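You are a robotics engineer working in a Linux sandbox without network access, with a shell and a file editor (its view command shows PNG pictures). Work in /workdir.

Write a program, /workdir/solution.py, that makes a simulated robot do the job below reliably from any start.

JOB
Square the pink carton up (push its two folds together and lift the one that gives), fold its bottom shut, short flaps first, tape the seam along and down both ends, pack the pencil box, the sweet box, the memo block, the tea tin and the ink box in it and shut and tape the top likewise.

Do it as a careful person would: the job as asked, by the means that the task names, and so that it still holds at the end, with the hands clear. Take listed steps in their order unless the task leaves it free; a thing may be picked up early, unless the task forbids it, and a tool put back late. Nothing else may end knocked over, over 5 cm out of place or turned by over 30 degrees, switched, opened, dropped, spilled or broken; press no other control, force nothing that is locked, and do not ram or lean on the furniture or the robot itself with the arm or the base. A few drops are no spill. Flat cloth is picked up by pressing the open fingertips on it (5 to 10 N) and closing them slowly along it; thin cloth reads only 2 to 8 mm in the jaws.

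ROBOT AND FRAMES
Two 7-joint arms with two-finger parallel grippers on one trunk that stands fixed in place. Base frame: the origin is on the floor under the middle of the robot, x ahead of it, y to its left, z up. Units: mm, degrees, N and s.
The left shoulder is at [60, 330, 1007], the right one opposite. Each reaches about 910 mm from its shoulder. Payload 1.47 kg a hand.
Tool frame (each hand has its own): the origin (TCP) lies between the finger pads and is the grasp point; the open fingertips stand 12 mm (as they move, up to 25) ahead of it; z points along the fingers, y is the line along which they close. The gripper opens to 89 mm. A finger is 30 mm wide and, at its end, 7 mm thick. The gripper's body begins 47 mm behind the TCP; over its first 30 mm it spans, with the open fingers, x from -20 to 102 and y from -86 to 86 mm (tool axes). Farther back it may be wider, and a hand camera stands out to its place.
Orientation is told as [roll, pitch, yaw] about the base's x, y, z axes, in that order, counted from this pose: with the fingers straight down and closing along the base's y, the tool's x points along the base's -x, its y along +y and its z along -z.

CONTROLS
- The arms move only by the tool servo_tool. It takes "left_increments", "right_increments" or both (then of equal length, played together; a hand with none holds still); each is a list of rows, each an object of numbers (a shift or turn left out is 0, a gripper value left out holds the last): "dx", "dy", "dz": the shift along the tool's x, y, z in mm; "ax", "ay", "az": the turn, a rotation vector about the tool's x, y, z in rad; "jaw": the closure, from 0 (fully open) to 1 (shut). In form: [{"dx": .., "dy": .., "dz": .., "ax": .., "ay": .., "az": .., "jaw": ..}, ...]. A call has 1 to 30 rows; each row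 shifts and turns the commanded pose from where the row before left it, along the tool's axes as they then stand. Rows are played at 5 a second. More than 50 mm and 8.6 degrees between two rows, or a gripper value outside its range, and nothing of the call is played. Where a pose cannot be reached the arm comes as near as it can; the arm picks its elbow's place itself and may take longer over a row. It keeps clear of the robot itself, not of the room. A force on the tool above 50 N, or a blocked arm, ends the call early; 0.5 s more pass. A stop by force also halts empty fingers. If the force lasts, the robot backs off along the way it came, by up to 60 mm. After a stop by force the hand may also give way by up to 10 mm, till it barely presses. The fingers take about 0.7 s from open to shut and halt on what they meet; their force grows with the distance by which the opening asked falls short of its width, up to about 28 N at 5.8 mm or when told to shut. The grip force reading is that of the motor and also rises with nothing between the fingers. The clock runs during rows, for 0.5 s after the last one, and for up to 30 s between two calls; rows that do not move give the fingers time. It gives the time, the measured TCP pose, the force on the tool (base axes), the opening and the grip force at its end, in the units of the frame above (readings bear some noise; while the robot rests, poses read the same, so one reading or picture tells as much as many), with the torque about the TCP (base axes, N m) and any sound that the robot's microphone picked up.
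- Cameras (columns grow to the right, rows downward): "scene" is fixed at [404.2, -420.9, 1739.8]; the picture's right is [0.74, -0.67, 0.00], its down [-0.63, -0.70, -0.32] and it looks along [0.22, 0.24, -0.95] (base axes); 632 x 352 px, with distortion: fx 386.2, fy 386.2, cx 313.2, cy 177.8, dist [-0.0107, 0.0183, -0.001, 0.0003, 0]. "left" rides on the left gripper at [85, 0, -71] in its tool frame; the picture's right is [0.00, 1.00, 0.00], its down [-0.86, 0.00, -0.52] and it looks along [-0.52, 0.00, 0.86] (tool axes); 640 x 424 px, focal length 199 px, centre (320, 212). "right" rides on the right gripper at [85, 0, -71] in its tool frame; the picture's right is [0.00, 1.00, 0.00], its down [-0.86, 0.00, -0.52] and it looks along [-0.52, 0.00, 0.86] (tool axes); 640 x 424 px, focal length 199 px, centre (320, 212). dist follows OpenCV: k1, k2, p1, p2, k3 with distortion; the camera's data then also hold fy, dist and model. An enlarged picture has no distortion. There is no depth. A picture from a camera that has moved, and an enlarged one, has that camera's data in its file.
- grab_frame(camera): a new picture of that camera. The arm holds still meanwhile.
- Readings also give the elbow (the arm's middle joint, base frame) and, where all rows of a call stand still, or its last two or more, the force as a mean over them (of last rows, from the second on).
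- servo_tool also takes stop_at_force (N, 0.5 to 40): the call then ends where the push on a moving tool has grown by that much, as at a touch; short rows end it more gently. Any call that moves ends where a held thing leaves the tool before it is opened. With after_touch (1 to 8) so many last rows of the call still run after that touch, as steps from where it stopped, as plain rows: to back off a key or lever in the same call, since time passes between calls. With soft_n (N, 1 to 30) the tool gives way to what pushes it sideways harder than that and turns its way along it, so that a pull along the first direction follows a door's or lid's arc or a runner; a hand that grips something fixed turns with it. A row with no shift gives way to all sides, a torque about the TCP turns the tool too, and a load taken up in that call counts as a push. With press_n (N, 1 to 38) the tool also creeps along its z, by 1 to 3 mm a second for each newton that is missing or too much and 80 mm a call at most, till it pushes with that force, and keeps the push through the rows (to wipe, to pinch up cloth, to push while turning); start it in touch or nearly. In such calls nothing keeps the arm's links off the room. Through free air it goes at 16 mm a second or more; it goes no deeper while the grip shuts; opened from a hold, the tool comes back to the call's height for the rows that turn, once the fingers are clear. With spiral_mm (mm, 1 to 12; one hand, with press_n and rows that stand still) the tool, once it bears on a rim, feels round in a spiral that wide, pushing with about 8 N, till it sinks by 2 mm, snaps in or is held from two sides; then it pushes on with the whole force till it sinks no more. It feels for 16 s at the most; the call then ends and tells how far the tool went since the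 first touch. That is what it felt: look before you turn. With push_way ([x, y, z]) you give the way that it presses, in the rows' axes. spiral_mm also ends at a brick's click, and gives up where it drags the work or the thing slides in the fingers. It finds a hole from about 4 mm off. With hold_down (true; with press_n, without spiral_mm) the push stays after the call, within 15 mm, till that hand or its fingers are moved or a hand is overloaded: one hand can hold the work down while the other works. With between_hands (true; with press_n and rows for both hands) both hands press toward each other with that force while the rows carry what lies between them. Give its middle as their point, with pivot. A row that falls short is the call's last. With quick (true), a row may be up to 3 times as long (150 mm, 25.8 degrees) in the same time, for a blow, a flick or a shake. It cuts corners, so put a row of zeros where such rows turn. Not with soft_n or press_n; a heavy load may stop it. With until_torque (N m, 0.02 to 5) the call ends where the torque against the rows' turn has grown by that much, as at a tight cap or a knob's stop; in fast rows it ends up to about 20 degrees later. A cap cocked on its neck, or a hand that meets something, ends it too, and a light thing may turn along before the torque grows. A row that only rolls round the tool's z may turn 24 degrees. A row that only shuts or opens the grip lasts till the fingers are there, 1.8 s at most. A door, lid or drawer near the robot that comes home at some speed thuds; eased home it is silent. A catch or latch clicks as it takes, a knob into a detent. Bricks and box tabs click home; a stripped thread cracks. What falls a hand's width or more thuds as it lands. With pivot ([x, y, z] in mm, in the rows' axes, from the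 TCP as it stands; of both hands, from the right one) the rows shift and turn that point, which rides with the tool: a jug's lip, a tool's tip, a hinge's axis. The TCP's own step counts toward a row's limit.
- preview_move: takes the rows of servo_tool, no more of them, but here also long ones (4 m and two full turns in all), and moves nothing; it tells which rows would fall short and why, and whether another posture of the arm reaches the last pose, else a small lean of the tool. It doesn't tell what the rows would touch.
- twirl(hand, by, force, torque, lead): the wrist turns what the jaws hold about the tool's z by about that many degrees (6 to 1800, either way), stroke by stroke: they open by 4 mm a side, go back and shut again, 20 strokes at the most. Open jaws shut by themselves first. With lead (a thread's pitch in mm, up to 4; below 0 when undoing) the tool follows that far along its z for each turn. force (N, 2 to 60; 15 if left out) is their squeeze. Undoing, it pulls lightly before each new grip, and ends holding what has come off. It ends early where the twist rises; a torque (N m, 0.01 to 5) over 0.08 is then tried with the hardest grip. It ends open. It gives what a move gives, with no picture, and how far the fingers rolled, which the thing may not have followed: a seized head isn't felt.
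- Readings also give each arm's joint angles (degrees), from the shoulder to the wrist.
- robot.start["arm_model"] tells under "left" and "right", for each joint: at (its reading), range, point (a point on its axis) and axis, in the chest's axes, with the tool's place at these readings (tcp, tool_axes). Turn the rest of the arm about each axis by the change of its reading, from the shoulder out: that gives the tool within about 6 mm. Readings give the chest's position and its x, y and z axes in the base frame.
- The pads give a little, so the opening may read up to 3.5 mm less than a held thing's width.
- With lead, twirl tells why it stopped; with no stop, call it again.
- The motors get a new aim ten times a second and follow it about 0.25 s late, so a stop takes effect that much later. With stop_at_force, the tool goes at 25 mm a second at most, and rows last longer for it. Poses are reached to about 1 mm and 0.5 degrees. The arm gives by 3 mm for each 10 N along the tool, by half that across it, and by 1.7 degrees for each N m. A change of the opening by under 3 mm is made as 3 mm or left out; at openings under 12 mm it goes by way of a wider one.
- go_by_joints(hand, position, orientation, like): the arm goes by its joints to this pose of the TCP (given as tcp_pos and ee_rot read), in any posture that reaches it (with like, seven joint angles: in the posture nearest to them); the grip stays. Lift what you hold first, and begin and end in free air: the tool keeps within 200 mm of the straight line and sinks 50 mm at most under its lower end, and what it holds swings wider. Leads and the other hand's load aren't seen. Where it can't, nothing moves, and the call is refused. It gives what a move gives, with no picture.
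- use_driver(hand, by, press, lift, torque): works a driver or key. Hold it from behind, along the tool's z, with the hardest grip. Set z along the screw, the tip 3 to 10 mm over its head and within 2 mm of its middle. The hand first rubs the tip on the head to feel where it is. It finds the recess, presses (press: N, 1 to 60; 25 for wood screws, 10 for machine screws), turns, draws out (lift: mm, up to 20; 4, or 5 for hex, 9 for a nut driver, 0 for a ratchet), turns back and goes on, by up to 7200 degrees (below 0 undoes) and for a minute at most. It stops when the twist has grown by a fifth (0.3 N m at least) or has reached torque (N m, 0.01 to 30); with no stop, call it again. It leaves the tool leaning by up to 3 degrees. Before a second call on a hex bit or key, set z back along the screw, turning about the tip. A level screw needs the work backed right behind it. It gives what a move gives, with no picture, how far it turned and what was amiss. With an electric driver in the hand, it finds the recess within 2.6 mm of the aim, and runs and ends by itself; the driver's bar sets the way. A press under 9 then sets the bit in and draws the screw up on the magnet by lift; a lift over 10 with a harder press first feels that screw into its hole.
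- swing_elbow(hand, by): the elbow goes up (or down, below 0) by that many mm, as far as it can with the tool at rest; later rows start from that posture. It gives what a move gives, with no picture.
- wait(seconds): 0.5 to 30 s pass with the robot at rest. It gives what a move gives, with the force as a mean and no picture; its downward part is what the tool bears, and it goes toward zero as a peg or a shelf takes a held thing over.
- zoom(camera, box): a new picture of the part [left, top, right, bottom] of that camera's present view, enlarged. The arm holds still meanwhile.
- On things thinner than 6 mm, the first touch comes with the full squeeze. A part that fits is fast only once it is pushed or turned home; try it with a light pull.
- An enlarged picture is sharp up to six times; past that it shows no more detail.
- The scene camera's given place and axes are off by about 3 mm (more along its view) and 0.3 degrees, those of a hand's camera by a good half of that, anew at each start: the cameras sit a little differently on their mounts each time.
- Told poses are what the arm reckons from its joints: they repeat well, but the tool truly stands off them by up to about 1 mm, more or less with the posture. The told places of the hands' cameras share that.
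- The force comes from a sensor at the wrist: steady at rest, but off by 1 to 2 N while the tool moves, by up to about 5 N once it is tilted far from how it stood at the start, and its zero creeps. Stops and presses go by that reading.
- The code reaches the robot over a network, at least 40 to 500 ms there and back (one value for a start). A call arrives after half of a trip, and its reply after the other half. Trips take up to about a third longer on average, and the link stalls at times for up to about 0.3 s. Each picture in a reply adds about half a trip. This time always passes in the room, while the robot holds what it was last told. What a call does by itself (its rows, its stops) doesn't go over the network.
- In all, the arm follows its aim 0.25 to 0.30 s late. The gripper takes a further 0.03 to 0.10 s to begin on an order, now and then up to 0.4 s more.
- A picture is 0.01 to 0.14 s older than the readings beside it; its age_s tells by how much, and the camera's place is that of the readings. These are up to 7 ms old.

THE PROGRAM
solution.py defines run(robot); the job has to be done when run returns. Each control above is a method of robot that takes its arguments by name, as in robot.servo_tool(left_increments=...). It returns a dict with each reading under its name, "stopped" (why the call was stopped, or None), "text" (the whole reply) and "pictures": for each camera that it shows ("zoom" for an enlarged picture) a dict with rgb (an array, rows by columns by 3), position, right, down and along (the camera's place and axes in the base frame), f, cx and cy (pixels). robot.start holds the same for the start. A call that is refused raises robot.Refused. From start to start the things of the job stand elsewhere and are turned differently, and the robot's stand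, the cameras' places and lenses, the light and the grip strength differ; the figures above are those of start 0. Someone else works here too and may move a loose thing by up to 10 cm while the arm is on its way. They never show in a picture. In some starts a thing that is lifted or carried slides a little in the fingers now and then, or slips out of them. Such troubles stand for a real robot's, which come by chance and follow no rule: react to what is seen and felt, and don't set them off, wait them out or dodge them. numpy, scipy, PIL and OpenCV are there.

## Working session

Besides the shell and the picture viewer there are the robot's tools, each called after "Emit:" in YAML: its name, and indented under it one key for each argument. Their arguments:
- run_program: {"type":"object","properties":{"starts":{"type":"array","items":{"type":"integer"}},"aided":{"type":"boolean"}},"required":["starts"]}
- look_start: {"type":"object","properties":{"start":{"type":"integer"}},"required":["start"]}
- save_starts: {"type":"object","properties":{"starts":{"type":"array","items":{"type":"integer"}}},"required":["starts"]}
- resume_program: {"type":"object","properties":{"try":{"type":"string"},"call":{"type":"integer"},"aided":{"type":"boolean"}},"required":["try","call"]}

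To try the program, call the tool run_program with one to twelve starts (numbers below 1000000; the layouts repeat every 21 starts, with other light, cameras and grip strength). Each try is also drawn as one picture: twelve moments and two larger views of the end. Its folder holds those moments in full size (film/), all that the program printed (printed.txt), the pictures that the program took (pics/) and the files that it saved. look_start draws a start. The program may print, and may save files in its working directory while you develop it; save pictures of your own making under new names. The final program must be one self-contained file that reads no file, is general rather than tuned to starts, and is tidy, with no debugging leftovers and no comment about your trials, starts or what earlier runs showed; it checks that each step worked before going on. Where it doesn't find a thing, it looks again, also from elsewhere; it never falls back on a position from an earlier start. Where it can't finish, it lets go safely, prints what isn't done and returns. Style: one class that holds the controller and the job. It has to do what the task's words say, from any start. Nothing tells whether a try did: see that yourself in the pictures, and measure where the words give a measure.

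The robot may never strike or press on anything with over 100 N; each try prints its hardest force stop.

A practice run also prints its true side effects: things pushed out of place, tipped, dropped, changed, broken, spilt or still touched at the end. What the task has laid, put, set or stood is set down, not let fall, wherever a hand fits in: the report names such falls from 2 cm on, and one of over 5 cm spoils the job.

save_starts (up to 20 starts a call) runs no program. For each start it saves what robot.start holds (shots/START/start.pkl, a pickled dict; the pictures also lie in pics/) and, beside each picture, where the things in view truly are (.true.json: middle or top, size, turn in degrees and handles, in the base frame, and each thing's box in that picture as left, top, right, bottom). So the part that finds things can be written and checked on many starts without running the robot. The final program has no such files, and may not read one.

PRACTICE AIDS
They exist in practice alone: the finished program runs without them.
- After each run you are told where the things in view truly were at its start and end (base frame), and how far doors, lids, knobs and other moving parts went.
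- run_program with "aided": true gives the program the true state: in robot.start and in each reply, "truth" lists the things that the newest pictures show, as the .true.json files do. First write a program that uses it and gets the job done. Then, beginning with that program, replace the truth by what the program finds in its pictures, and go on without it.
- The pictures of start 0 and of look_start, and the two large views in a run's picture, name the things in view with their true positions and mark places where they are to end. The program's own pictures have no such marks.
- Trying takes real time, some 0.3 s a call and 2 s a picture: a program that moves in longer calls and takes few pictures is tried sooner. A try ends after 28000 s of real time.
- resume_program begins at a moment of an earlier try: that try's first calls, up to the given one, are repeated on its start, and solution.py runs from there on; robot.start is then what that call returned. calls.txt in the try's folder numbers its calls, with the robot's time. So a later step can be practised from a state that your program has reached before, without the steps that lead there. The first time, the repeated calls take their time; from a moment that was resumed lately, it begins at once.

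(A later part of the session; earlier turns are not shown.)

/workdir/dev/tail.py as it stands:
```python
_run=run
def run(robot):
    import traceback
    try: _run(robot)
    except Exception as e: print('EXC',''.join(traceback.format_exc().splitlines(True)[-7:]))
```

```bash
cd /workdir; sed -n 330,640p src/job.py
```

```text
        self.move(**{hand: [pose(hand, 0, 110, TABLE + 280) + (53,), pose(hand, 0, 95, start[2] + 50)]
                     for hand in SIDE})
        self.close_in(**{hand: pose(hand, 0, 25, start[2]) for hand in SIDE})
        self.move(**{hand: pose(hand, 0, -8, start[2]) for hand in SIDE}, step=5)
        squeeze = (self.force("left") - self.force("right")) @ heading(ways[0]) / 2
        self.require(squeeze > 4, "the carton is not between the hands")
        self.move(**{hand: [pose(hand, share, -8, height) for share, height in arc]
                     for hand in SIDE}, step=10, turn=4)
        self.move(**{hand: pose(hand, 1, 6, goal[2] + 2) for hand in SIDE}, step=4)
        self.move(**{hand: [pose(hand, 1, 40, goal[2] + 2), pose(hand, 1, 110, TABLE + 280)]
                     for hand in SIDE})

    def stand_bottom_up(self):
        middle = self.centre + heading(self.yaw) * 75 * cos(self.angle) + HALF_WIDE * Z
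        self.roll_over(middle, BOX_SPOT + ON_FLAPS * Z, (self.yaw + 180, 90), HALF_LONG + 1.5,
                       (-40, 50), 160)
        self.centre, self.yaw = BOX_SPOT, -90.0
        self.look_at_box(ON_FLAPS, 0, 0)

    def tip_on_end(self):
        self.roll_over(self.centre + ON_FLAPS * Z, BOX_SPOT + (HALF_LONG + 1.5) * Z,
                       (self.yaw + 90, 90), HALF_WIDE + 1.5, (-62, 28), 176)
        self.centre, self.yaw = BOX_SPOT, 0.0
        self.look_at_end()

    def stand_upright(self):
        # The hands clamp near the walls' upper edge, so that they stay well over the table.
        start = self.centre + (HALF_LONG + 1.5) * Z - 28 * heading(self.yaw)
        self.roll_over(start, PACKING_SPOT + (ON_BOTTOM + 28) * Z, (self.yaw + 90, 90),
                       HALF_WIDE + 1.5, (-62, 28), 148)
        self.centre, self.yaw = PACKING_SPOT, 0.0
        self.look_at_box(ON_BOTTOM, 0, 0)

    # ------------------------------------------------------------------- flaps

    def sides(self):
        """The way from the carton to the left hand: the normal of its walls that is nearest y."""
        return heading(90 + wrap(self.yaw, 90))

    def stands_at(self, spot, yaw):
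        return np.linalg.norm(self.centre - spot) < 25 and abs(self.yaw - yaw) < 7

    def flap_pose(self, hand, half, hinge, angle, lean, gap=0.0, radius=52.0, face=1):
        """Fingertips on the outer (1) or inner (-1) face of the flap on that hand's side."""
        out = SIDE[hand] * self.sides()
        axes = leaning(-out, lean, out)
        board, normal = Z * cos(angle) - out * sin(angle), out * cos(angle) + Z * sin(angle)
        clear = 1.5 + gap + 16 * abs(axes[:, 0] @ normal)
        point = self.centre + half * out + hinge * Z + radius * board + face * clear * normal
        return tip_at(point, axes)

    def pinch_pose(self, level, centre, yaw):
        """The right fingers on both faces of the long flap on the near or right side."""
        out = heading(yaw - 90)
        board = Z * cos(self.flaps[3]) - out * sin(self.flaps[3])
        point = centre + HALF_WIDE * out + (level + LONG_HINGE) * Z + 54 * board
        return point, tool_axes(-board, np.cross(Z, out))

    def take_flap(self, pose, after=()):
        entry = raised(drawn_back(pose, 60), 40)
        self.prepare("right", [entry, pose, *after])
        self.move(right=[entry + (50,), drawn_back(pose, 60)], step=45)
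        self.close_in(right=pose)
        self.require(1.5 < self.jaws("right", 0) < 8, "the flap was missed")

    def leave_flap(self):
        self.jaws("right", 44)
        clear = drawn_back(self.aim["right"], 60)
        self.move(right=[clear, raised(clear, 40)], step=25)

    def swing_to(self, spot, yaw, level):
        """Slide the carton round by a long flap, unless it stands right already."""
        if self.stands_at(spot, yaw):
            return
        arc = [self.pinch_pose(level, self.centre + (spot - self.centre) * share,
                               self.yaw + (yaw - self.yaw) * share) for share in np.linspace(0, 1, 12)]
        self.go_to_rest(["left"])
        self.take_flap(arc[0], arc + [raised(drawn_back(arc[-1], 60), 40)])
        self.move(right=arc, step=12, turn=5)
        self.leave_flap()
        self.centre, self.yaw = spot, yaw
        self.look_again()
        self.require(self.stands_at(spot, yaw), "the carton did not follow the hand")

    def fold_short_flaps(self, level, splay):
        """Card keeps three fifths of a bend, so the flaps are bent far into the carton."""
        def pose(hand, angle, gap=0, radius=52):
            return self.flap_pose(hand, HALF_LONG, level + SHORT_HINGE, angle,
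                                  np.interp(angle, (100, 150), (25, 10)), gap, radius)

        bend = 157 if level == ON_FLAPS else 152
        self.swing_to(BOX_SPOT, -90.0, level)
        self.move(**{hand: pose(hand, 0, 50, 120) + (18,) for hand in SIDE})
        self.close_in(**{hand: pose(hand, 0, 20) for hand in SIDE})
        self.move(**{hand: [pose(hand, angle) for angle in np.linspace(0, bend, 17)]
                     for hand in SIDE}, step=10)
        self.wait(7)
        self.move(**{hand: [pose(hand, angle) for angle in range(140, 59, -20)]
                     + [pose(hand, 50, 70)] for hand in SIDE}, step=18)
        self.require(self.look_at_box(level, 90, -splay)[::2].min() > 50, "a short flap stands up")

    def fold_long_flaps(self, level, splay):
        """These cannot be bent past shut, so they spring back part of the way till they are taped."""
        def pose(hand, angle, gap=0, radius=50):
            # A flap that leans out is met at its edge, and by the fingers' side.
            radius += np.interp(angle, (-50, -30), (12, 0))
            return self.flap_pose(hand, HALF_WIDE, level + LONG_HINGE, angle,
                                  np.interp(angle, (-30, 0), (45, 30)), gap, radius)

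        self.swing_to(SEAM_SPOT, SEAM_YAW, level)
        self.move(**{hand: raised(pose(hand, -splay, 25), 70) + (44,) for hand in SIDE})
        self.close_in(**{hand: pose(hand, -splay, 25) for hand in SIDE})
        self.move(**{hand: [pose(hand, angle) for angle in np.linspace(-splay, 90, 14)]
                     + [pose(hand, 90, -8)] for hand in SIDE}, step=8)
        self.wait(4)
        self.move(**{hand: [pose(hand, angle) for angle in (80, 65, 50, 35)] + [pose(hand, 35, 50)]
                     for hand in SIDE}, step=12)
        self.require(self.look_at_box(level, 90, 53)[1::2].min() > 40, "a long flap stands up")

    def splay_long_flaps(self):
        """Bend the long top flaps outward, to make room for the hand."""
        def pose(hand, angle, gap=0, radius=55):
            return self.flap_pose(hand, HALF_WIDE, ON_BOTTOM + LONG_HINGE, angle, 20, gap, radius, -1)

        self.swing_to(PACKING_SPOT, 0.0, ON_BOTTOM)
        self.move(**{hand: [pose(hand, 0, -20, 130) + (44,), pose(hand, 0, 12, 100)] for hand in SIDE})
        self.close_in(**{hand: pose(hand, 0, 12) for hand in SIDE})
        self.move(**{hand: [pose(hand, angle) for angle in np.linspace(0, -SPLAY / 0.6, 10)]
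                     for hand in SIDE}, step=10)
        self.wait(6)
        self.move(**{hand: [pose(hand, angle) for angle in (-65, -50, -35)] + [pose(hand, -35, 0, 130)]
                     for hand in SIDE}, step=15)
        self.require(self.look_at_box(ON_BOTTOM, 0, -SPLAY)[1::2].max() < -28, "a long flap stands up")

    # ------------------------------------------------------------------ taping

    @staticmethod
    def gun_grip(frame, origin, grip):
        """The hand's pose on the handle of a gun that has these axes and origin."""
        return origin + frame @ vec(grip[0], 0, grip[1]), frame @ leaning(X, grip[2], X)

    def gun_axes(self, lean):
        """The gun's axes over the seam, its handle leaning toward the robot's end."""
        travel = -heading(self.yaw)
        head, side = -Z * cos(lean) - travel * sin(lean), np.cross(Z, travel)
        return np.column_stack([head, np.cross(side, head), side])

    def roller_at(self, point, lean):
        """The hand's pose that puts the roller at a point."""
        frame = self.gun_axes(lean)
        return self.gun_grip(frame, point - frame @ ROLLER, self.grip)

    def lying_grip(self, middle, yaw):
        return self.gun_grip(turned(Z, yaw), middle + GUN_HEIGHT * Z, self.grip)

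    def gun_swing(self, middle, yaw):
        """The hand's way from the lying gun to the upright one; the heavy head stays low."""
        lying = middle + turned(Z, yaw) @ ROLLER + (GUN_HEIGHT + 20) * Z, turned(Z, yaw)
        upright = GUN_SPOT + vec(0, 40, 45), self.gun_axes(3)
        way = [between(lying, upright, share) for share in np.linspace(0, 1, 7)]
        return [self.gun_grip(frame, roller - frame @ ROLLER, self.grip) for roller, frame in way]

    def slide_gun(self, hub):
        """Slide the tape gun by its roll, whose top is at `hub`, to free room."""
        for tilt, way in product((0, 25, 45), map(heading, range(0, 360, 30))):
            start, goal = (tip_at(point, leaning(way, tilt, way), -16 * (tilt > 0), 80)
                           for point in (hub, vec(*GUN_SPOT[:2], hub[2])))
            path = [raised(start, 100), start, goal]
            if self.clear_of_carton(path, 0) and self.best_posture("right", path, wide=False)[0] > 10:
                return self.drag("right", start, goal, 80)
        raise RuntimeError("the tape gun is out of reach")

    def lead_gun(self, path, width=22):
        """Grip a part of the gun, so wide, at the first pose, lead it through the others and let go."""
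        self.prepare("right", [raised(path[0], 100), *path], plain=True)
        self.move(right=[raised(path[0], 100) + (width + 33,), raised(path[0], 50)], step=45)
        if not self.move(right=path[0], step=5, touch=6) and abs(self.jaws("right", 0) - width) < 8:
            self.move(right=path[1:], step=14, turn=6)
        self.jaws("right", width + 33)
        clear = drawn_back(self.aim["right"], 60)
        self.move(right=[clear, raised(clear, 50)], step=15)

    def lay_gun_down(self, middle, yaw):
        """Grip the roll of a gun that stands on its edge, and tip it over in free room."""
        along = heading(yaw)
        for sense, lean in product((1, -1), (0, 20, 35)):
            axes, way = leaning(along, lean, -along), heading(yaw - 90 * sense)
            turns = [turned(along, sense * angle) for angle in (0, 25, 50)]
            path = [(middle + 131 * along + 88 * Z, axes)]
            path += [(GUN_SPOT - 30 * way + turn @ (88 * Z - 27 * way), turn @ axes) for turn in turns]
            if self.best_posture("right", [raised(path[0], 100), *path], wide=False)[0] > 10:
                return self.lead_gun(path, 55)
        raise RuntimeError("the tape gun is out of reach")

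    def drag_gun(self, middle, yaw, side, goal, goal_yaw):
        """Slide the lying gun to a goal by its handle, and turn it in free room on the way."""
        turning = [(GUN_SPOT - 120 * heading(angle), angle)
                   for angle in yaw + wrap(goal_yaw - yaw) * np.linspace(0, 1, 7)]
        places = [(middle, yaw), *turning, (goal, goal_yaw)]
        for camera in (1, -1):
            path = [(place + 15 * heading(angle) + GUN_HEIGHT * Z, tool_axes(-Z, camera * heading(angle)))
                    for place, angle in places]
            if self.clear_of_carton(path[:1], 0) and self.best_posture("right", path, wide=False)[0] > 0:
                return self.lead_gun(path)
        self.slide_gun(middle + turned(Z, yaw) @ (HUB * (1, side, 1)) + GUN_HEIGHT * Z)

    def turn_gun_over(self, middle, yaw):
        """Turn the gun end over end: it rises with the hand, and pivots in the fingers going down."""
        way = heading(yaw)
        self.lead_gun([(middle + ahead * way + height * Z, leaning(way, lean, way))
                       for ahead, height, lean in SOMERSAULT])

    def find_handy_gun(self):
        """Find the tape gun; if it has fallen, first bring it back to where it was taken from."""
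        def lies_at(goal, goal_yaw):
            return np.linalg.norm(middle - goal) < 45 and abs(wrap(yaw - goal_yaw)) < 13

        crosswise = GUN_SPOT - 130 * heading(72), 72
        for _ in range(8):
            middle, yaw, side = self.find_gun()
            goal = (self.gun_home or (middle, yaw)) if side > 0 else crosswise
            if side == 0:
                self.lay_gun_down(middle, yaw)
            elif not lies_at(*goal):
                self.drag_gun(middle, yaw, side, *goal)
            elif side < 0:
                self.turn_gun_over(middle, yaw)
            else:
                self.gun_home = None
                return middle, yaw
        raise RuntimeError("the tape gun does not lie handy")

    def take_gun(self, after):
        """Grip the tape gun, in a posture that also suits the poses `after` it, and stand it up."""
        for _ in range(4):
            found = self.find_handy_gun()
            for _ in range(3):
                above = raised(self.lying_grip(*found), 140)
                self.prepare("right", [above, raised(above, -140), *self.gun_swing(*found), *after])
                self.move(right=above, step=45)
                self.settle("right")
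                expected, found = found, self.sight_gun(*found)
                if found is None or np.linalg.norm(found[0] - expected[0]) < 25:
                    break
            if found is None:
                continue
            grip = self.lying_grip(*found)
            self.move(right=[raised(grip, 70) + (49,), raised(grip, 55)])
            if not self.move(right=grip, step=5, touch=6) and 17 < self.jaws("right", 0) < 27:
                seen = self.sight_grip()
                if seen is not None and (np.abs(seen - GUN_GRIP) < (10, 14, 7)).all():
                    self.load["right"], self.gun_home = "tape gun", found
                    self.grip_error = seen - GUN_GRIP
                    self.move(right=self.gun_swing(*found), step=22)
                    return
            self.jaws("right", 49)
            self.move(right=raised(grip, 140))
        raise RuntimeError("the tape gun could not be taken")

    def check_grip(self):
        """Follow the gun as it slides in the fingers; it must still be held well."""
        seen = self.sight_grip()
        self.require(seen is not None, "the tape gun is not seen in the hand")
        self.grip = seen - self.grip_error
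        self.require((np.abs(self.grip - GUN_GRIP) < (14, 8, 7)).all(), "the tape gun has slid")

    def return_gun(self):
        with suppress(RuntimeError):
            self.check_grip()
        self.move(right=self.gun_swing(*self.gun_home)[::-1], step=25)
        grip = self.lying_grip(*self.gun_home)
        self.move(right=raised(grip, -4), step=3, touch=5)
        self.require(not self.lost("right"), "a held thing slipped out")
        self.let_go("right", 49)
        self.gun_home, self.grip = None, GUN_GRIP
        self.move(right=[raised(grip, 60), raised(grip, 200)])

    def seam(self, level, k, height, across=0.0):
        """A point by its place along the seam toward the robot, over the top, and to the left."""
        return (self.centre - k * heading(self.yaw) + across * heading(self.yaw + 90)
                + (level + LONG_HINGE + 1.5 + height) * Z)

    def seam_corners(self, level):
        """The right hand's poses at the corners of the roller's way."""
        end = HALF_LONG + 1.5 + ROLLER_RADIUS
        return [self.roller_at(self.seam(level, k, height), lean)
                for k, height, lean in ((-end, -55, 3), (-end, 12, 3), (end, 12, 55), (end, -55, 55))]

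    def tilt_offset(self, point):
        """By how much the empty right hand's force reading changes between the gun's two leans."""
        poses, forces = [self.roller_at(point, lean) for lean in (3, 55)], []
        self.prepare("right", poses)
        for pose in poses:
            self.move(right=pose, step=45)
            forces.append(self.force("right"))
        return forces[1] - forces[0]

    def roller_force(self, lean):
        """The force on the roller: the reading less that of the gun in free air."""
        upright, offset = self.gun_tare
        force = self.force("right") - upright - offset * (lean - 3) / 52
        self.require(np.linalg.norm(force) < 18 and 17 < self.opening("right") < 28,
                     "the tape gun is caught")
        return force

    def press_roller(self, point, lean, normal, push, learn=True):
        """Bring the roller to a point of a surface, and learn from the force where that lies."""
        frame = self.gun_axes(lean)
        give = frame @ (GUN_GIVE * (normal @ frame))
        self.move(right=self.roller_at(point + self.drift - push * give, lean), step=4, turn=2)
        force = self.roller_force(lean)
```

```bash
cd /workdir; sed -n 770,890p src/job.py; cat src/tail.py; cat dev/off.py; cat dev/vg.py; cat dev/b.sh
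```

```text
    def push_aside(self, name):
        """Slide a packed good along the floor with the shut fingers, while the carton is held."""
        place, hand_place, side, push = PACKING[name]
        way, camera = (unit(self.in_carton(*step) - self.centre) for step in (push, side))
        face = self.in_carton(*hand_place, place[2] + 11) - way * self.size[name][1] / 2
        end = np.linalg.norm(push) - 12

        def finger(forward, lift):
            # Across the carton, the hand has to lean away from the walls.
            lean = np.interp(forward, (-25, 0, end), (-23, 0, 10)) if push[1] else 0
            return tip_at(face + forward * way + lift * Z, leaning(way, lean, camera), opening=0)

        self.take_flap(self.pinch_pose(ON_BOTTOM, self.in_carton(-1.2 * push[0], 0), self.yaw))
        over = finger(0, 165)
        self.prepare("left", [over, finger(-18, 0), finger(end, 0)])
        self.move(left=over + (0,))
        for back in (18, 25):
            self.move(left=finger(-back, 85), step=15)
            if not self.move(left=finger(-back, 0), step=4, touch=3):
                self.move(left=[finger(0, 0), finger(end, 0)], step=6, touch=8)
                self.move(left=(self.aim["left"][0] - 6 * way, self.aim["left"][1]))
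                break
        self.move(left=[raised(self.aim["left"], 80), over], step=20)
        self.leave_flap()
        self.look_again()

    # ----------------------------------------------------------------- the job

    def steps_of_job(self):
        def shut(end, level, splay):
            return [(f"fold the {end}'s short flaps", partial(self.fold_short_flaps, level, splay)),
                    (f"fold the {end}'s long flaps", partial(self.fold_long_flaps, level, splay)),
                    (f"tape the {end}", partial(self.tape, level))]

        def stow(name):
            steps = [(f"pack the {name}", partial(self.pack, name)),
                     (f"push the {name} aside", partial(self.push_aside, name))]
            return steps if PACKING[name][3] else steps[:1]

        return [("check the cameras", self.calibrate),
                ("move the goods aside", self.clear_table),
                ("open the carton", self.open_tube),
                ("square the carton up", self.square_up),
                ("stand it bottom up", self.stand_bottom_up),
                *shut("bottom", ON_FLAPS, 0),
                ("tip it on one end", self.tip_on_end),
                ("stand it upright", self.stand_upright),
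                ("bend the long top flaps out", self.splay_long_flaps),
                *[step for name in GOODS for step in stow(name)],
                *shut("top", ON_BOTTOM, SPLAY)]

    def back_off(self, hand):
        """Lift a hand clear from wherever it is, and draw it to its own side of the table."""
        position, axes = self.pose(hand)
        if self.lost(hand) and self.load[hand] in GOODS:
            self.goods[self.load[hand]] = vec(*position[:2], TABLE), bearing(axes[:, 0])
        if self.load[hand] is None or self.lost(hand):
            position = position + 45 * (Z if self.force(hand)[2] > 3 else -axes[:, 2])
            self.let_go(hand, self.opening(hand) + 12)
        elif self.load[hand] == "tape gun":
            frame = axes @ leaning(X, self.grip[2], X).T
            roller = position + frame @ (ROLLER - self.grip[0] * X)
            position = position + 15 * unit((roller - self.centre) * (1, 1, 0))
        height = max(position[2] + 60, TABLE + 280)
        for point in (position, vec(*position[:2], height), vec(570, 255 * SIDE[hand] - 75, height)):
            with suppress(RuntimeError):
                self.move(**{hand: (point, axes)}, step=20, slack=80)

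    def empty_hands(self):
        """Get clear, stand a held good on a free spot, and put the tape gun back."""
        for hand in SIDE:
            self.back_off(hand)
        if name := self.load["left"]:
            spots = [self.goods[name][0]] + self.spots_at_hand(name)
            free = self.free_spots(name, spots) or spots
            self.stand_at(free[self.attempt // 2 % len(free)])
        if self.load["right"]:
            self.return_gun()
        elif self.gun_home and self.attempt < ATTEMPTS - 2:
            self.find_handy_gun()
        self.go_to_rest()

    def persist(self, name, step):
        """Run a step, which checks its own result, and begin it anew after a mishap."""
        for attempt in range(ATTEMPTS):
            self.attempt = attempt
            try:
                if attempt:
                    self.empty_hands()
                    if self.look_again:
                        self.look_again()
                step()
                return True
            except self.troubles as trouble:
                print(f"Attempt {attempt + 1} to {name} failed: {trouble}")
        return False

    def give_up(self):
        """Leave nothing in the hands; what cannot be put back is set down where it is held."""
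        with suppress(*self.troubles):
            self.empty_hands()
        for hand in SIDE:
            if self.load[hand]:
                position, axes = self.pose(hand)
                with suppress(*self.troubles):
                    self.move(**{hand: (vec(*position[:2], TABLE), axes)}, step=10, touch=4)
                    self.let_go(hand, OPEN)

    def work(self):
        todo = self.steps_of_job()
        while todo and self.persist(*todo[0]):
            todo.pop(0)
        if todo:
            self.give_up()
            print("Not done:", "; ".join(name for name, _ in todo))
        with suppress(*self.troubles):
            self.go_to_rest()
def run(robot):
    CartonPacker(robot).work()
"""Offline access to the program's vision on saved pictures."""
import pickle,glob,cv2,sys,time,json,os,numpy as np
src=''.join(open(f'/workdir/src/{n}.py').read() for n in('head','ctl','see','job'))
exec(compile(src,'sol','exec'))
class Robot:
    Refused=KeyError
    def __init__(s,n=2): s.start=pickle.load(open(f'/workdir/shots/{n}/start.pkl','rb'))
class Off(CartonPacker):
    def __init__(s,n=2): super().__init__(Robot(n)); s.queue=[]
    def load_view(s,path):
        d=pickle.load(open(path[:-4]+'.pkl','rb'));d['pic']=dict(d['cam'],rgb=cv2.imread(path[:-4]+'.png')[...,::-1]);return d
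    def view(s,camera,points,margin=40): return s.tint(s.pics[camera])
    def prepare(s,*a): pass
    def move(s,**k): pass
    def watch(s,*a): pass
def undist(c):
    K=np.array([[c['f'],0,c['cx']-.5],[0,c.get('fy',c['f']),c['cy']-.5],[0,0,1]]);N=np.array([[2*c['f'],0,2*c['cx']-.5],[0,2*c['f'],2*c['cy']-.5],[0,0,1]])
    m=cv2.initUndistortRectifyMap(K,np.array(c.get('dist',[0]*5),float),None,N,(1264,704),cv2.CV_32FC1)
    return dict(c,rgb=cv2.remap(c['rgb'],*m,cv2.INTER_CUBIC),f=2*c['f'],cx=2*c['cx'],cy=2*c['cy'])
r0=lambda v:[int(round(x)) for x in v]
# vg.py [names] : find goods in all saved pictures, report misses
exec(open('/workdir/dev/pics.py').read())
from multiprocessing import Pool
only=[n for n in GOODS if len(sys.argv)<2 or n[:3] in sys.argv[1:]]
def one(f):
    r=load(f); out=[]
    if not r or r[1]=='shot_l': return out
    d,kind,pic,T,names=r; p=None
    for name in names:
        t=T.get(name)
        if name not in only or not t or not (visible(pic,t) or kind=='sight_' and t['centre'][2]<770): continue
        p=p or d.tint(pic); ok=d.find_good(p,name); c=vec(*t['centre'][:2],TABLE)
        e=np.linalg.norm(d.goods[name][0]-c) if ok else 0
        side=ok and d.size[name]!=GOODS[name] and t['tilt']<10
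        ye=abs(wrap(d.goods[name][1]-t['yaw'],90))*(name!='tea tin') if ok else 0
        lim=4 if kind=='sight_' else 20 if kind=='shot_s' else 12
        out.append((kind,name[:3],f.replace('/workdir/runs/','').split('_'+kind)[0],ok,ok and(e>lim or side or ye>lim),e,ye,side))
    return out
with Pool(2) as pool: R=[x for r in pool.map(one,sources(),8) for x in r]
for k in sorted({r[:2] for r in R}):
    S=[r for r in R if r[:2]==k]; print(*k,len(S),'miss',sum(not r[3] for r in S),'bad',sum(r[4] for r in S),f'{np.mean([r[5] for r in S if r[3] and not r[4]]):.1f}',end='; ')
print();print(*[f"{r[2]}:{r[1]}:"+('miss' if not r[3] else f'{r[5]:.0f}/{r[6]:.0f}'+'side'*r[7]) for r in R if r[4] or not r[3] and r[0]!='survey'])
#!/bin/bash
# b.sh 'CFG dict'  -> development build;  b.sh final -> final build
cd /workdir
if [ "$1" = final ]; then cat src/head.py src/ctl.py src/see.py src/job.py src/tail.py > solution.py
else { cat src/head.py src/ctl.py src/see.py src/job.py; cat dev/model.py dev/over.py; [ -n "$2" ] && cat dev/$2; echo "CFG = dict($1)"; } > solution.py; fi
python3 -m py_compile solution.py
```

```bash
cd /workdir; sed -n 700,770p src/job.py; cat dev/pics.py; cat dev/over.py | head -120
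```

```text
        # The slanting gun would wedge itself on the edge if it went on under too much force.
        for height in (-6, -11, -17, -24):
            self.meet_surface(place(end, height), 55, -along, WALL_PUSH, 2.0)
        for height in (-34, -44, -55):
            self.press_roller(place(end, height), 55, -along, WALL_PUSH)
        # Tilting the gun up brings the blade to the wall.
        self.move(right=gun(end - 5, -52, 35), turn=2)
        self.move(right=gun(end + 8, -52, 30), step=3, turn=2)
        self.move(right=[gun(end + 40, -50, 30), gun(end + 30, -30, 25, -170), gun(0, -40, 3, -260)])
        self.return_gun()
        self.move(left=[anchor(10), anchor(80, 120)], step=15)

    def tape(self, level):
        if self.attempt and self.is_taped(level):
            return
        self.grip = GUN_GRIP
        if (not self.stands_at(SEAM_SPOT, SEAM_YAW)
                or self.best_posture("right", self.seam_corners(level))[0] < -20):
            height = max(level, ON_BOTTOM + 28)
            self.roll_over(self.centre + height * Z, SEAM_SPOT + height * Z,
                           (self.yaw + 90, SEAM_YAW + 90), HALF_WIDE + 1.5, (-40, -40), height + 24)
            self.centre, self.yaw = SEAM_SPOT, SEAM_YAW
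            self.look_again()
        self.go_to_rest(["left"])
        self.run_tape(level)
        self.go_to_rest()
        self.require(self.is_taped(level), "the tape does not lie as it should")

    # ----------------------------------------------------------------- packing

    def in_carton(self, u, v, height=0.0):
        return self.centre + turned(Z, self.yaw) @ vec(u, v, height)

    def pack(self, name):
        """Put a good in its place; if that is taken time and again, on what lies in the middle."""
        place, hand_place, side, _ = PACKING[name]
        self.swing_to(PACKING_SPOT, 0.0, ON_BOTTOM)
        self.go_to_rest(["right"])
        way = self.in_carton(*side) - self.centre
        offset = np.subtract(hand_place, place[:2]) @ side

        def after(grasp):
            pose = self.grasp_pose(name, self.in_carton(*place), grasp._replace(way=way))
            over = raised(pose, 178 - place[2])
            return [(over[0] + (200 - hand_place[1]) * heading(self.yaw + 90), over[1]), over, pose]

        if self.attempt:
            self.survey_goods()
        for _ in range(4):
            if name in self.packed:
                return
            height = max(self.size[name][2] - 26, 20 * abs(side[1]) - place[2])
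            if grasp := self.choose_grasp(name, after, (0,), offset, height):
                break
            self.park(name, self.spots_at_hand(name))
        self.require(grasp, f"the {name} cannot be gripped from above")
        self.pick(name, grasp, after)
        beside, over, pose = after(grasp)
        self.move(left=[raised(self.aim["left"], 60), beside, over], step=30)
        self.confirm_carton()
        self.move(left=raised(pose, 130 - place[2]), step=16)
        early, room = self.lower(pose), 12
        if early > room and self.attempt > 1:
            pose = pose[0] - place[0] * heading(self.yaw), pose[1]
            self.move(left=[raised(self.aim["left"], 60), raised(pose, 130 - place[2])], step=16)
            early, room = self.lower(pose), 97 - place[2] - self.size[name][2]
        self.require(early <= room, "something is in the way")
        self.let_go("left", self.size[name][1] + 7)
        self.packed.append(name)
        self.move(left=[raised(self.aim["left"], 80), over, beside], step=20)

# all pictures with goods' truth: yields (tag, kind, picture, truth, edge, wanted names)
exec(open('/workdir/dev/off.py').read())
EDGE=[345,395,485,445,350,445,345,310,340,395,455,345,445,500,440,245,395,445,485,350,450]
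def sources(): return sorted(glob.glob('/workdir/runs/04[1-9]_*/v*[sl].png')+glob.glob('/workdir/runs/0[5-9]*/v*[sl].png'))+[f'{n}:{c}' for n in range(60) for c in('scene','left')]
def load(f):
    if ':' in f:
        n,c=f.split(':'); d=Off(int(n)); p=d.robot.start['pictures'][c]
        p=undist(p) if c=='scene' else dict(p,rgb=cv2.resize(p['rgb'],None,fx=2,fy=2,interpolation=cv2.INTER_CUBIC),f=2*p['f'],cx=2*p['cx'],cy=2*p['cy'])
        p={k:np.array(x) if isinstance(x,list) else x for k,x in p.items()}
        T=json.load(open(f'/workdir/shots/{n}/pics/000_{c}.true.json')); T={t['name']:dict(t,centre=np.array(t.get('centre',t.get('middle',[0,0,0])))) for t in (T if isinstance(T,list) else T['things'])}
        d.table_edge=EDGE[int(n)%21]+20; return d,'shot_'+c[0],p,T,list(GOODS)
    kind=next((k for k in('sight_good','survey_goods','look_down') if k in f),None)
    if not kind: return None
    d=Off(); v=d.load_view(f); d.table_edge=v['edge']
    if v.get('shape') is not None and v['shape'][...,2].max()>TABLE+80: d.shape,d.angle=v['shape'],90
    return d,kind[:6],v['pic'],v['truth'],[v['args']['name']] if kind=='sight_good' else [n for n in GOODS if n not in v['packed']]
def visible(p,t):
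    c=vec(*t['centre'][:2],TABLE); px=project(p,c+oblong(100,100)+20*Z)
    return t['centre'][2]<770 and not((px<0).any() or (px>vec(*p['rgb'].shape[1::-1])).any())


# ======================================================== development overlay
import inspect, pickle, sys, time, traceback
LOG = open("log.txt", "w", buffering=1)
JOINTS = open("joints.txt", "w", buffering=1)
def log(*a): print(*a, file=LOG)
def r0(v): return [int(round(x)) for x in v]
SKIP = {"move", "play", "call", "jaws", "wait", "jump", "grab", "snap", "<lambda>", "<dictcomp>", "<listcomp>"}

class Spy:
    def __init__(s, robot):
        s.r, s.n, s.start, s.Refused, s.truth, s.quiet = robot, CFG.get("call", 0), dict(robot.start), robot.Refused, {}, False
        s.start.setdefault("arm_model", MODEL)
        s.note(robot.start)
        if "call" in CFG: s.start["pictures"] = {c: s.grab_frame(camera=c)["pictures"][c] for c in ("scene", "left", "right")}
    def note(s, out):
        for t in out.get("truth") or []: s.truth[t["name"]] = t
    def __getattr__(s, name):
        f = getattr(s.r, name)
        def call(**kw):
            fr = inspect.currentframe().f_back
            while fr.f_code.co_name in SKIP: fr = fr.f_back
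            where = f"{fr.f_code.co_name}:{fr.f_lineno}"
            try: out = f(**kw)
            except s.Refused as e:
                log("REFUSED", where, name, str(e)[:300]); s.n += 1; raise
            s.n += 1; s.note(out)
            if name in ("servo_tool", "wait", "go_by_joints"):
                txt = out["text"]; extra = ""
                for line in txt.split("\n"):
                    if re.search("heard|out of reach|short|near|itself", line): extra += " | " + line.strip().replace("hand out of reach, approached as far as the arm can", "OOR")[:110]
                print(s.n, where, r0(out["left_joint angles"]), r0(out["right_joint angles"]), r0(out["left_tcp_pos"]), r0(out["right_tcp_pos"]), file=JOINTS)
                hands = "".join(k[0].upper() for k in kw if k.endswith("increments")) or kw.get("hand", "w")[0]
                log(f"{s.n} t{out['t']:.0f} {where} {hands} L{r0(out['left_wrist_force'])} R{r0(out['right_wrist_force'])} w{out['left_grip_width']:.0f}/{out['right_grip_width']:.0f}"
                    + (" STOP " + re.sub("stopped in |the force on the tool changed by as much.*", "", out["stopped"])[:70] if out["stopped"] else "") + extra)
            return out
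        return call

class Dev(CartonPacker):
    def __init__(s, robot):
        super().__init__(Spy(robot)); s.k = 0; s.truth = s.robot.truth
    def snap(s, name, cams=("scene", "left", "right"), at=None, half=230):
        s.k += 1; pics = {}
        for cam in cams:
            out = s.robot.grab_frame(camera=cam); pics[cam] = out["pictures"][cam]
        if at is not None:
            p = pics.get("scene") or s.scenecam
            d = at - np.array(p["position"]); z = d @ np.array(p["along"])
            u, v, h = p["cx"] + p["f"] * (d @ np.array(p["right"])) / z, p["cy"] + p["f"] * (d @ np.array(p["down"])) / z, p["f"] * half / z
            box = [int(max(0, u - h * 1.3)), int(max(0, v - h)), int(min(631, u + h * 1.3)), int(min(351, v + h))]
            pics["zoom"] = s.robot.zoom(camera="scene", box=box)["pictures"]["zoom"]
        if "scene" in pics: s.scenecam = pics["scene"]
        tag = f"{s.k:02d}{name}"
        for cam, p in pics.items():
            if cam != "scene" or at is None: cv2.imwrite(f"{tag}_{cam[0]}.png", p["rgb"][..., ::-1])
        meta = {c: {k: v for k, v in p.items() if k != "rgb"} for c, p in pics.items()}
        pickle.dump(dict(cams=meta, truth=dict(s.truth), centre=s.centre, yaw=s.yaw, goods=dict(s.goods),
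                         poses={h: s.pose(h) for h in SIDE}), open(tag + ".pkl", "wb"))
        log("  >", tag, s.brief())
    def brief(s):
        T = s.truth; o = ""
        if "pink carton" in T:
            t = T["pink carton"]; o += f"front{r0(t['centre'])} yaw{t['yaw']:.0f} tilt{t['tilt']:.0f} "
        if "pink carton inside" in T: o += f"in{r0(T['pink carton inside']['top'])} "
        if "pink carton left wall" in T: o += f"tube{T['pink carton left wall']['now']:.0f} "
        for end in ("bottom", "top"):
            o += end[0].upper() + "[" + " ".join(f"{w[0]}{T[n]['now']:.0f}" for w in ("left", "right", "front", "back") if (n := f"pink carton {w} {end} flap") in T) + "] "
        return o
    def peek(s, name): s.snap(name, ("scene",), at=s.centre + 90 * Z)

    def mount_error(s, pictures):
        s.k += 1; pickle.dump(pictures, open(f"cal{s.k}.pkl", "wb"))
        e = super().mount_error(pictures); log("  mount", np.round(e, 2)); return e
    def view(s, camera, points, margin=40):
        p = super().view(camera, points, margin); s.k += 1
        fr = inspect.currentframe().f_back
        while fr.f_code.co_name in ("pink_sight", "fit_carton", "<listcomp>"): fr = fr.f_back
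        tag = f"v{s.k:03d}_{fr.f_code.co_name}_{camera[0]}"; s.tag = tag
        cv2.imwrite(tag + ".png", p["rgb"][..., ::-1])
        args = {k: v for k, v in fr.f_locals.items() if k in ("name", "level", "short", "long", "middle", "yaw", "angle")}
        pickle.dump(dict(cam={k: p[k] for k in ("position", "right", "down", "along", "f", "cx", "cy")}, truth=dict(s.truth), args=args,
                         shape=s.shape, centre=s.centre, yaw=s.yaw, poses={h: s.pose(h) for h in SIDE}, goods=dict(s.goods), edge=s.table_edge, packed=list(s.packed)), open(tag + ".pkl", "wb"))
        return p

class Checked(Dev):
    """Runs on the real vision, and logs its error where the truth is given."""
    def good_error(s, name):
        if name not in s.goods: return name[:3] + " MISSED"
        o = f"{name[:3]}{r0(s.goods[name][0][:2])}{s.goods[name][1]:.0f}" + "!side" * (s.size[name] != GOODS[name])
        if name in s.truth:
            t = s.truth[name]; e = s.goods[name][0][:2] - t["centre"][:2]
            o += f" e{r0(e)}{wrap(s.goods[name][1] - t['yaw'], 90) * (name != 'tea tin'):.0f}" + f" tilt{t['tilt']}" * (t["tilt"] > 5)
        return o
    def survey_goods(s):
        try: super().survey_goods()
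        finally: log("  >", s.tag, "edge", s.table_edge, *[s.good_error(name) for name in GOODS if name not in s.packed])
    def sight_good(s, name):
        seen = super().sight_good(name); log("  >", s.tag, s.good_error(name), "" if seen else "MISSED"); return seen
    def front(s):
        t = s.truth["pink carton"]; return vec(*t["centre"][:2], TABLE), t["yaw"]
    def fit(s, *a):
        got = super().fit(*a); s.agreement = got[1]; return got
    def find_flat(s):
        super().find_flat(); o = ""
        if "pink carton" in s.truth: m, y = s.front(); o = f"e{r0((s.centre - m)[:2])}{s.yaw - y:.1f}"
        log("  >", s.tag, r0(s.centre[:2]), round(s.yaw), o)
    def look_at_tube(s, *a):
        super().look_at_tube(*a); o = ""
        if "pink carton" in s.truth: m, y = s.front(); o = f"e{r0((s.centre - m)[:2])}{s.yaw - y:.1f} {s.angle - s.truth['pink carton left wall']['now']:.1f}"
        log("  >", s.tag, r0(s.centre[:2]), round(s.yaw), "tube", round(s.angle), o, f"q{s.agreement:.2f}")
    def look_at_end(s):
        super().look_at_end(); log("  >", s.tag, r0(s.centre[:2]), round(s.yaw), s.brief()[:50], f"q{s.agreement:.2f}")
    def still_there(s):
        got = super().still_there()
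        if not got: log("  >", s.tag, "MOVED", s.brief())
        return got
    def look_at_box(s, *a):
        got = super().look_at_box(*a); o = ""
        if "pink carton" in s.truth:
```

```bash
cd /workdir; cat runs/065_start117/printed.txt | cut -c1-250 | head -40; ls runs/065_start117 | head -80; cat dev/mont.py; cat dev/t_light.py
```

```text
Attempt 1 to move the goods aside failed: the pencil box was not found
Attempt 2 to move the goods aside failed: the sweet box is not seen
Attempt 3 to move the goods aside failed: the sweet box is not seen
Attempt 4 to move the goods aside failed: the memo block was not found
Attempt 5 to move the goods aside failed: the memo block was not found
Attempt 6 to move the goods aside failed: the memo block was not found
Attempt 7 to move the goods aside failed: the fingers met something
Not done: move the goods aside; open the carton; square the carton up; stand it bottom up; fold the bottom's short flaps; fold the bottom's long flaps; tape the bottom; tip it on one end; stand it upright; bend the long top flaps out; pack the pencil
11fail.pkl
11fail_l.png
11fail_r.png
11fail_z.png
22fail.pkl
22fail_l.png
22fail_r.png
22fail_z.png
28fail.pkl
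28fail_l.png
28fail_r.png
28fail_z.png
66end.pkl
66end_l.png
66end_r.png
66end_z.png
cal2.pkl
cal3.pkl
calls.txt
film
film.png
joints.txt
log.txt
pics
printed.txt
solution.py
v001_calibrate_s.pkl
v001_calibrate_s.png
v004_find_table_edge_l.pkl
v004_find_table_edge_l.png
v005_calibrate_l.pkl
v005_calibrate_l.png
v006_find_flat_s.pkl
v006_find_flat_s.png
v007_survey_goods_s.pkl
v007_survey_goods_s.png
v008_look_down_l.pkl
v008_look_down_l.png
v009_look_down_l.pkl
v009_look_down_l.png
v010_look_down_l.pkl
v010_look_down_l.png
v012_find_flat_s.pkl
v012_find_flat_s.png
v013_survey_goods_s.pkl
v013_survey_goods_s.png
v014_look_down_l.pkl
v014_look_down_l.png
v015_look_down_l.pkl
v015_look_down_l.png
v016_look_down_l.pkl
v016_look_down_l.png
v017_look_down_l.pkl
v017_look_down_l.png
v018_look_down_l.pkl
v018_look_down_l.png
v019_sight_good_l.pkl
v019_sight_good_l.png
v020_sight_good_l.pkl
v020_sight_good_l.png
v021_sight_good_l.pkl
v021_sight_good_l.png
v023_find_flat_s.pkl
v023_find_flat_s.png
v024_survey_goods_s.pkl
v024_survey_goods_s.png
v025_look_down_l.pkl
v025_look_down_l.png
v026_look_down_l.pkl
v026_look_down_l.png
v027_sight_good_l.pkl
v027_sight_good_l.png
v029_find_flat_s.pkl
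v029_find_flat_s.png
v030_survey_goods_s.pkl
v030_survey_goods_s.png
v031_look_down_l.pkl
v031_look_down_l.png
v032_look_down_l.pkl
v032_look_down_l.png
import sys,cv2,numpy as np,glob,os
# mont.py rundir cols name...
d=sorted(glob.glob('/workdir/runs/*'))[-1] if sys.argv[1]=='last' else glob.glob('/workdir/runs/'+sys.argv[1]+'*')[0]
cols=int(sys.argv[2]);names=sys.argv[3:]
fs=[]
for n in names:
    fs+=sorted(glob.glob(f'{d}/{n}.png'))
ims=[]
for f in fs:
    im=cv2.imread(f);h,w=im.shape[:2];k=min(640/w,424/h);im=cv2.resize(im,(int(w*k),int(h*k)),interpolation=cv2.INTER_AREA)
    cv2.putText(im,os.path.basename(f)[:-4],(5,18),0,.6,(0,0,0),3);cv2.putText(im,os.path.basename(f)[:-4],(5,18),0,.6,(0,255,255),1);ims.append(im)
if not ims: cv2.imwrite("/workdir/m.png",np.zeros((8,8,3),np.uint8));sys.exit()
H=max(i.shape[0] for i in ims)
ims=[cv2.copyMakeBorder(i,0,H-i.shape[0],0,640-i.shape[1],0) for i in ims]
while len(ims)%cols: ims.append(np.zeros_like(ims[0]))
g=np.vstack([np.hstack(ims[i:i+cols]) for i in range(0,len(ims),cols)])
k=min(1,float(os.environ.get('W',1500))/g.shape[1]);g=cv2.resize(g,None,fx=k,fy=k,interpolation=cv2.INTER_AREA)
cv2.imwrite('/workdir/m.png',g);print(d,len(fs))
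exec(open('/workdir/dev/off.py').read())
from multiprocessing import Pool
def one(n):
    s=Off(n); P=s.robot.start['pictures']; T={t['name']:t for c in('scene','left','right') for t in (lambda j: j if isinstance(j,list) else j.get('things',j))(json.load(open(f'/workdir/shots/{n}/pics/000_{c}.true.json')))}
    o=[]; s.table_edge=[345,395,485,445,350,445,345,310,340,395,455,345,445,500,440,245,395,445,485,350,400][n%21]
    s.pics={c:undist(P[c]) if c=='scene' else P[c] for c in P}
    for c in P:
        p=s.tint(s.pics[c]); f=p['floor']; m=(abs(f[...,0]-680)<150)&(f[...,1]>-600)&(f[...,1]<s.table_edge-20)
        rgb=p['rgb'][m]; o.append((np.median(rgb,axis=0).astype(int),(rgb.min(axis=1)>245).mean(),(rgb.max(axis=1)>250).mean()))
    bad=[]; p=s.tint(s.pics['scene'])
    for name in GOODS:
        if name in T:
            ok=s.find_good(p,name)
            e=ok and np.linalg.norm(s.goods[name][0][:2]-T[name]['centre'][:2])
            if ok and e>20: bad.append(f'{name[:3]}{e:.0f}')
    return n,o,bad
with Pool(2) as pool: R=pool.map(one,[n for n in range(121) if n!=65])
for i,c in enumerate(('scene','left','right')):
    print(c,'white',*[f"{n}:{o[i][1]:.2f}" for n,o,_ in sorted(R,key=lambda r:-r[1][i][1])[:7]])
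    print(c,'sat',*[f"{n}:{o[i][2]:.2f}" for n,o,_ in sorted(R,key=lambda r:-r[1][i][2])[:9]])
    print(c,'dark',*[f"{n}:{o[i][0][1]}" for n,o,_ in sorted(R,key=lambda r:r[1][i][0][1])[:6]])
    k=lambda r:r[1][i][0][0]/r[1][i][0][2]; S=sorted(R,key=k); print(c,'r/b',*[f"{r[0]}:{k(r):.2f}" for r in S[:4]+S[-4:]])
print([(n,b) for n,_,b in R if b])
```

```bash
cd /workdir; grep -E "^  >|FAIL|fail" runs/065_start117/log.txt | cut -c1-260 | head -50; python3 dev/mont.py 065_start117 3 v007* v008* v009* v010* v019* v020* v021* v027* v031*
```

```text
  > v006_find_flat_s [627, -119] -85 e[-4, -2]0.4
  > v010_look_down_l edge 448.0 pen MISSED swe[765, 195]31 e[1, 1]-1 mem[795, 232]107 e[122, 141]29 tea[564, 74]80 e[-1, 1]0 ink[530, 203]82 e[0, 0]-3
  > 11fail front[631, -117, 742] yaw-85 tilt0 in[587, -120, 818] tube2 B[l0 f0 b0] T[l0 f0 b0] 
  !! Attempt 1 to move the goods aside failed: the pencil box was not found
  > v012_find_flat_s [628, -119] -85 e[-3, -2]0.3
  > v018_look_down_l edge 448.0 pen[857, -8]155 e[-5, 0]-1 swe[766, 195]33 e[2, 1]1 mem[809, 241]31 e[136, 150]43 tea[564, 74]80 e[-1, 1]0 ink[530, 203]82 e[0, 0]-3
  > v019_sight_good_l ink[531, 202]85 e[1, -1]0 
  > v020_sight_good_l tea[565, 73]110 e[0, 0]-0 
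  > v021_sight_good_l swe[766, 195]33 e[2, 1]1 MISSED
  > 22fail front[631, -117, 742] yaw-85 tilt0 in[587, -120, 818] tube2 B[l0 f0 b0] T[l0 f0 b0] 
  !! Attempt 2 to move the goods aside failed: the sweet box is not seen
  > v023_find_flat_s [630, -120] -85 e[-1, -3]-0.4
  > v026_look_down_l edge 448.0 pen[862, -5]157 e[0, 3]1 swe[764, 195]31 e[0, 1]-1 mem[808, 237]29 e[135, 146]41 tea[714, 317]66 e[0, -1]0 ink[560, 318]0 e[-2, 1]0
  > v027_sight_good_l swe[764, 195]31 e[0, 1]-1 MISSED
  > 28fail front[631, -117, 742] yaw-85 tilt0 in[587, -120, 818] tube2 B[l0 f0 b0] T[l0 f0 b0] 
  !! Attempt 3 to move the goods aside failed: the sweet box is not seen
  > v029_find_flat_s [630, -120] -85 e[-1, -3]-0.3
  > v037_look_down_l edge 448.0 pen[863, -6]157 e[1, 2]1 swe[765, 196]30 e[1, 2]-2 mem[808, 237]29 e[135, 146]41 tea[714, 317]67 e[0, -1]0 ink[560, 318]0 e[-2, 1]0
  !! Attempt 4 to move the goods aside failed: the memo block was not found
  > v038_find_flat_s [628, -119] -85 e[-3, -2]0.3
  > v045_look_down_l edge 448.0 pen[863, -6]157 e[1, 2]1 swe[764, 194]32 e[0, 0]0 mem[808, 237]29 e[135, 146]41 tea[714, 319]78 e[0, 1]0 ink[560, 318]0 e[-2, 1]0
  !! Attempt 5 to move the goods aside failed: the memo block was not found
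  > v046_find_flat_s [628, -119] -85 e[-3, -2]0.1
  > v053_look_down_l edge 448.0 pen[863, -6]157 e[1, 2]1 swe[765, 194]33 e[1, 0]1 mem[808, 237]29 e[135, 146]41 tea[714, 318]78 e[0, 0]0 ink[560, 318]0 e[-2, 1]0
  !! Attempt 6 to move the goods aside failed: the memo block was not found
  > v054_find_flat_s [631, -119] -86 e[0, -2]-0.6
  > v057_look_down_l edge 448.0 pen[863, -5]157 e[1, 3]1 swe[765, 196]30 e[1, 2]-2 mem[754, 139]39!side e[81, 48]-39 tea[714, 318]69 e[0, 0]0 ink[560, 318]0 e[-2, 1]0
  > v064_look_down_l edge 448.0 pen[863, -4]156 e[1, 4]0 swe[644, 196]31 e[-1, 2]-1 mem[662, 82]143 e[-11, -9]-25 tea[714, 318]66 e[0, 0]0 ink[560, 318]0 e[-2, 1]0
  > v065_sight_good_l mem[662, 82]143 e[-11, -9]-25 
  !! Attempt 7 to move the goods aside failed: the fingers met something
  > 66end front[631, -117, 742] yaw-85 tilt0 in[587, -120, 818] tube2 B[l0 f0 b0] T[l0 f0 b0] 
/workdir/runs/065_start117 9
```

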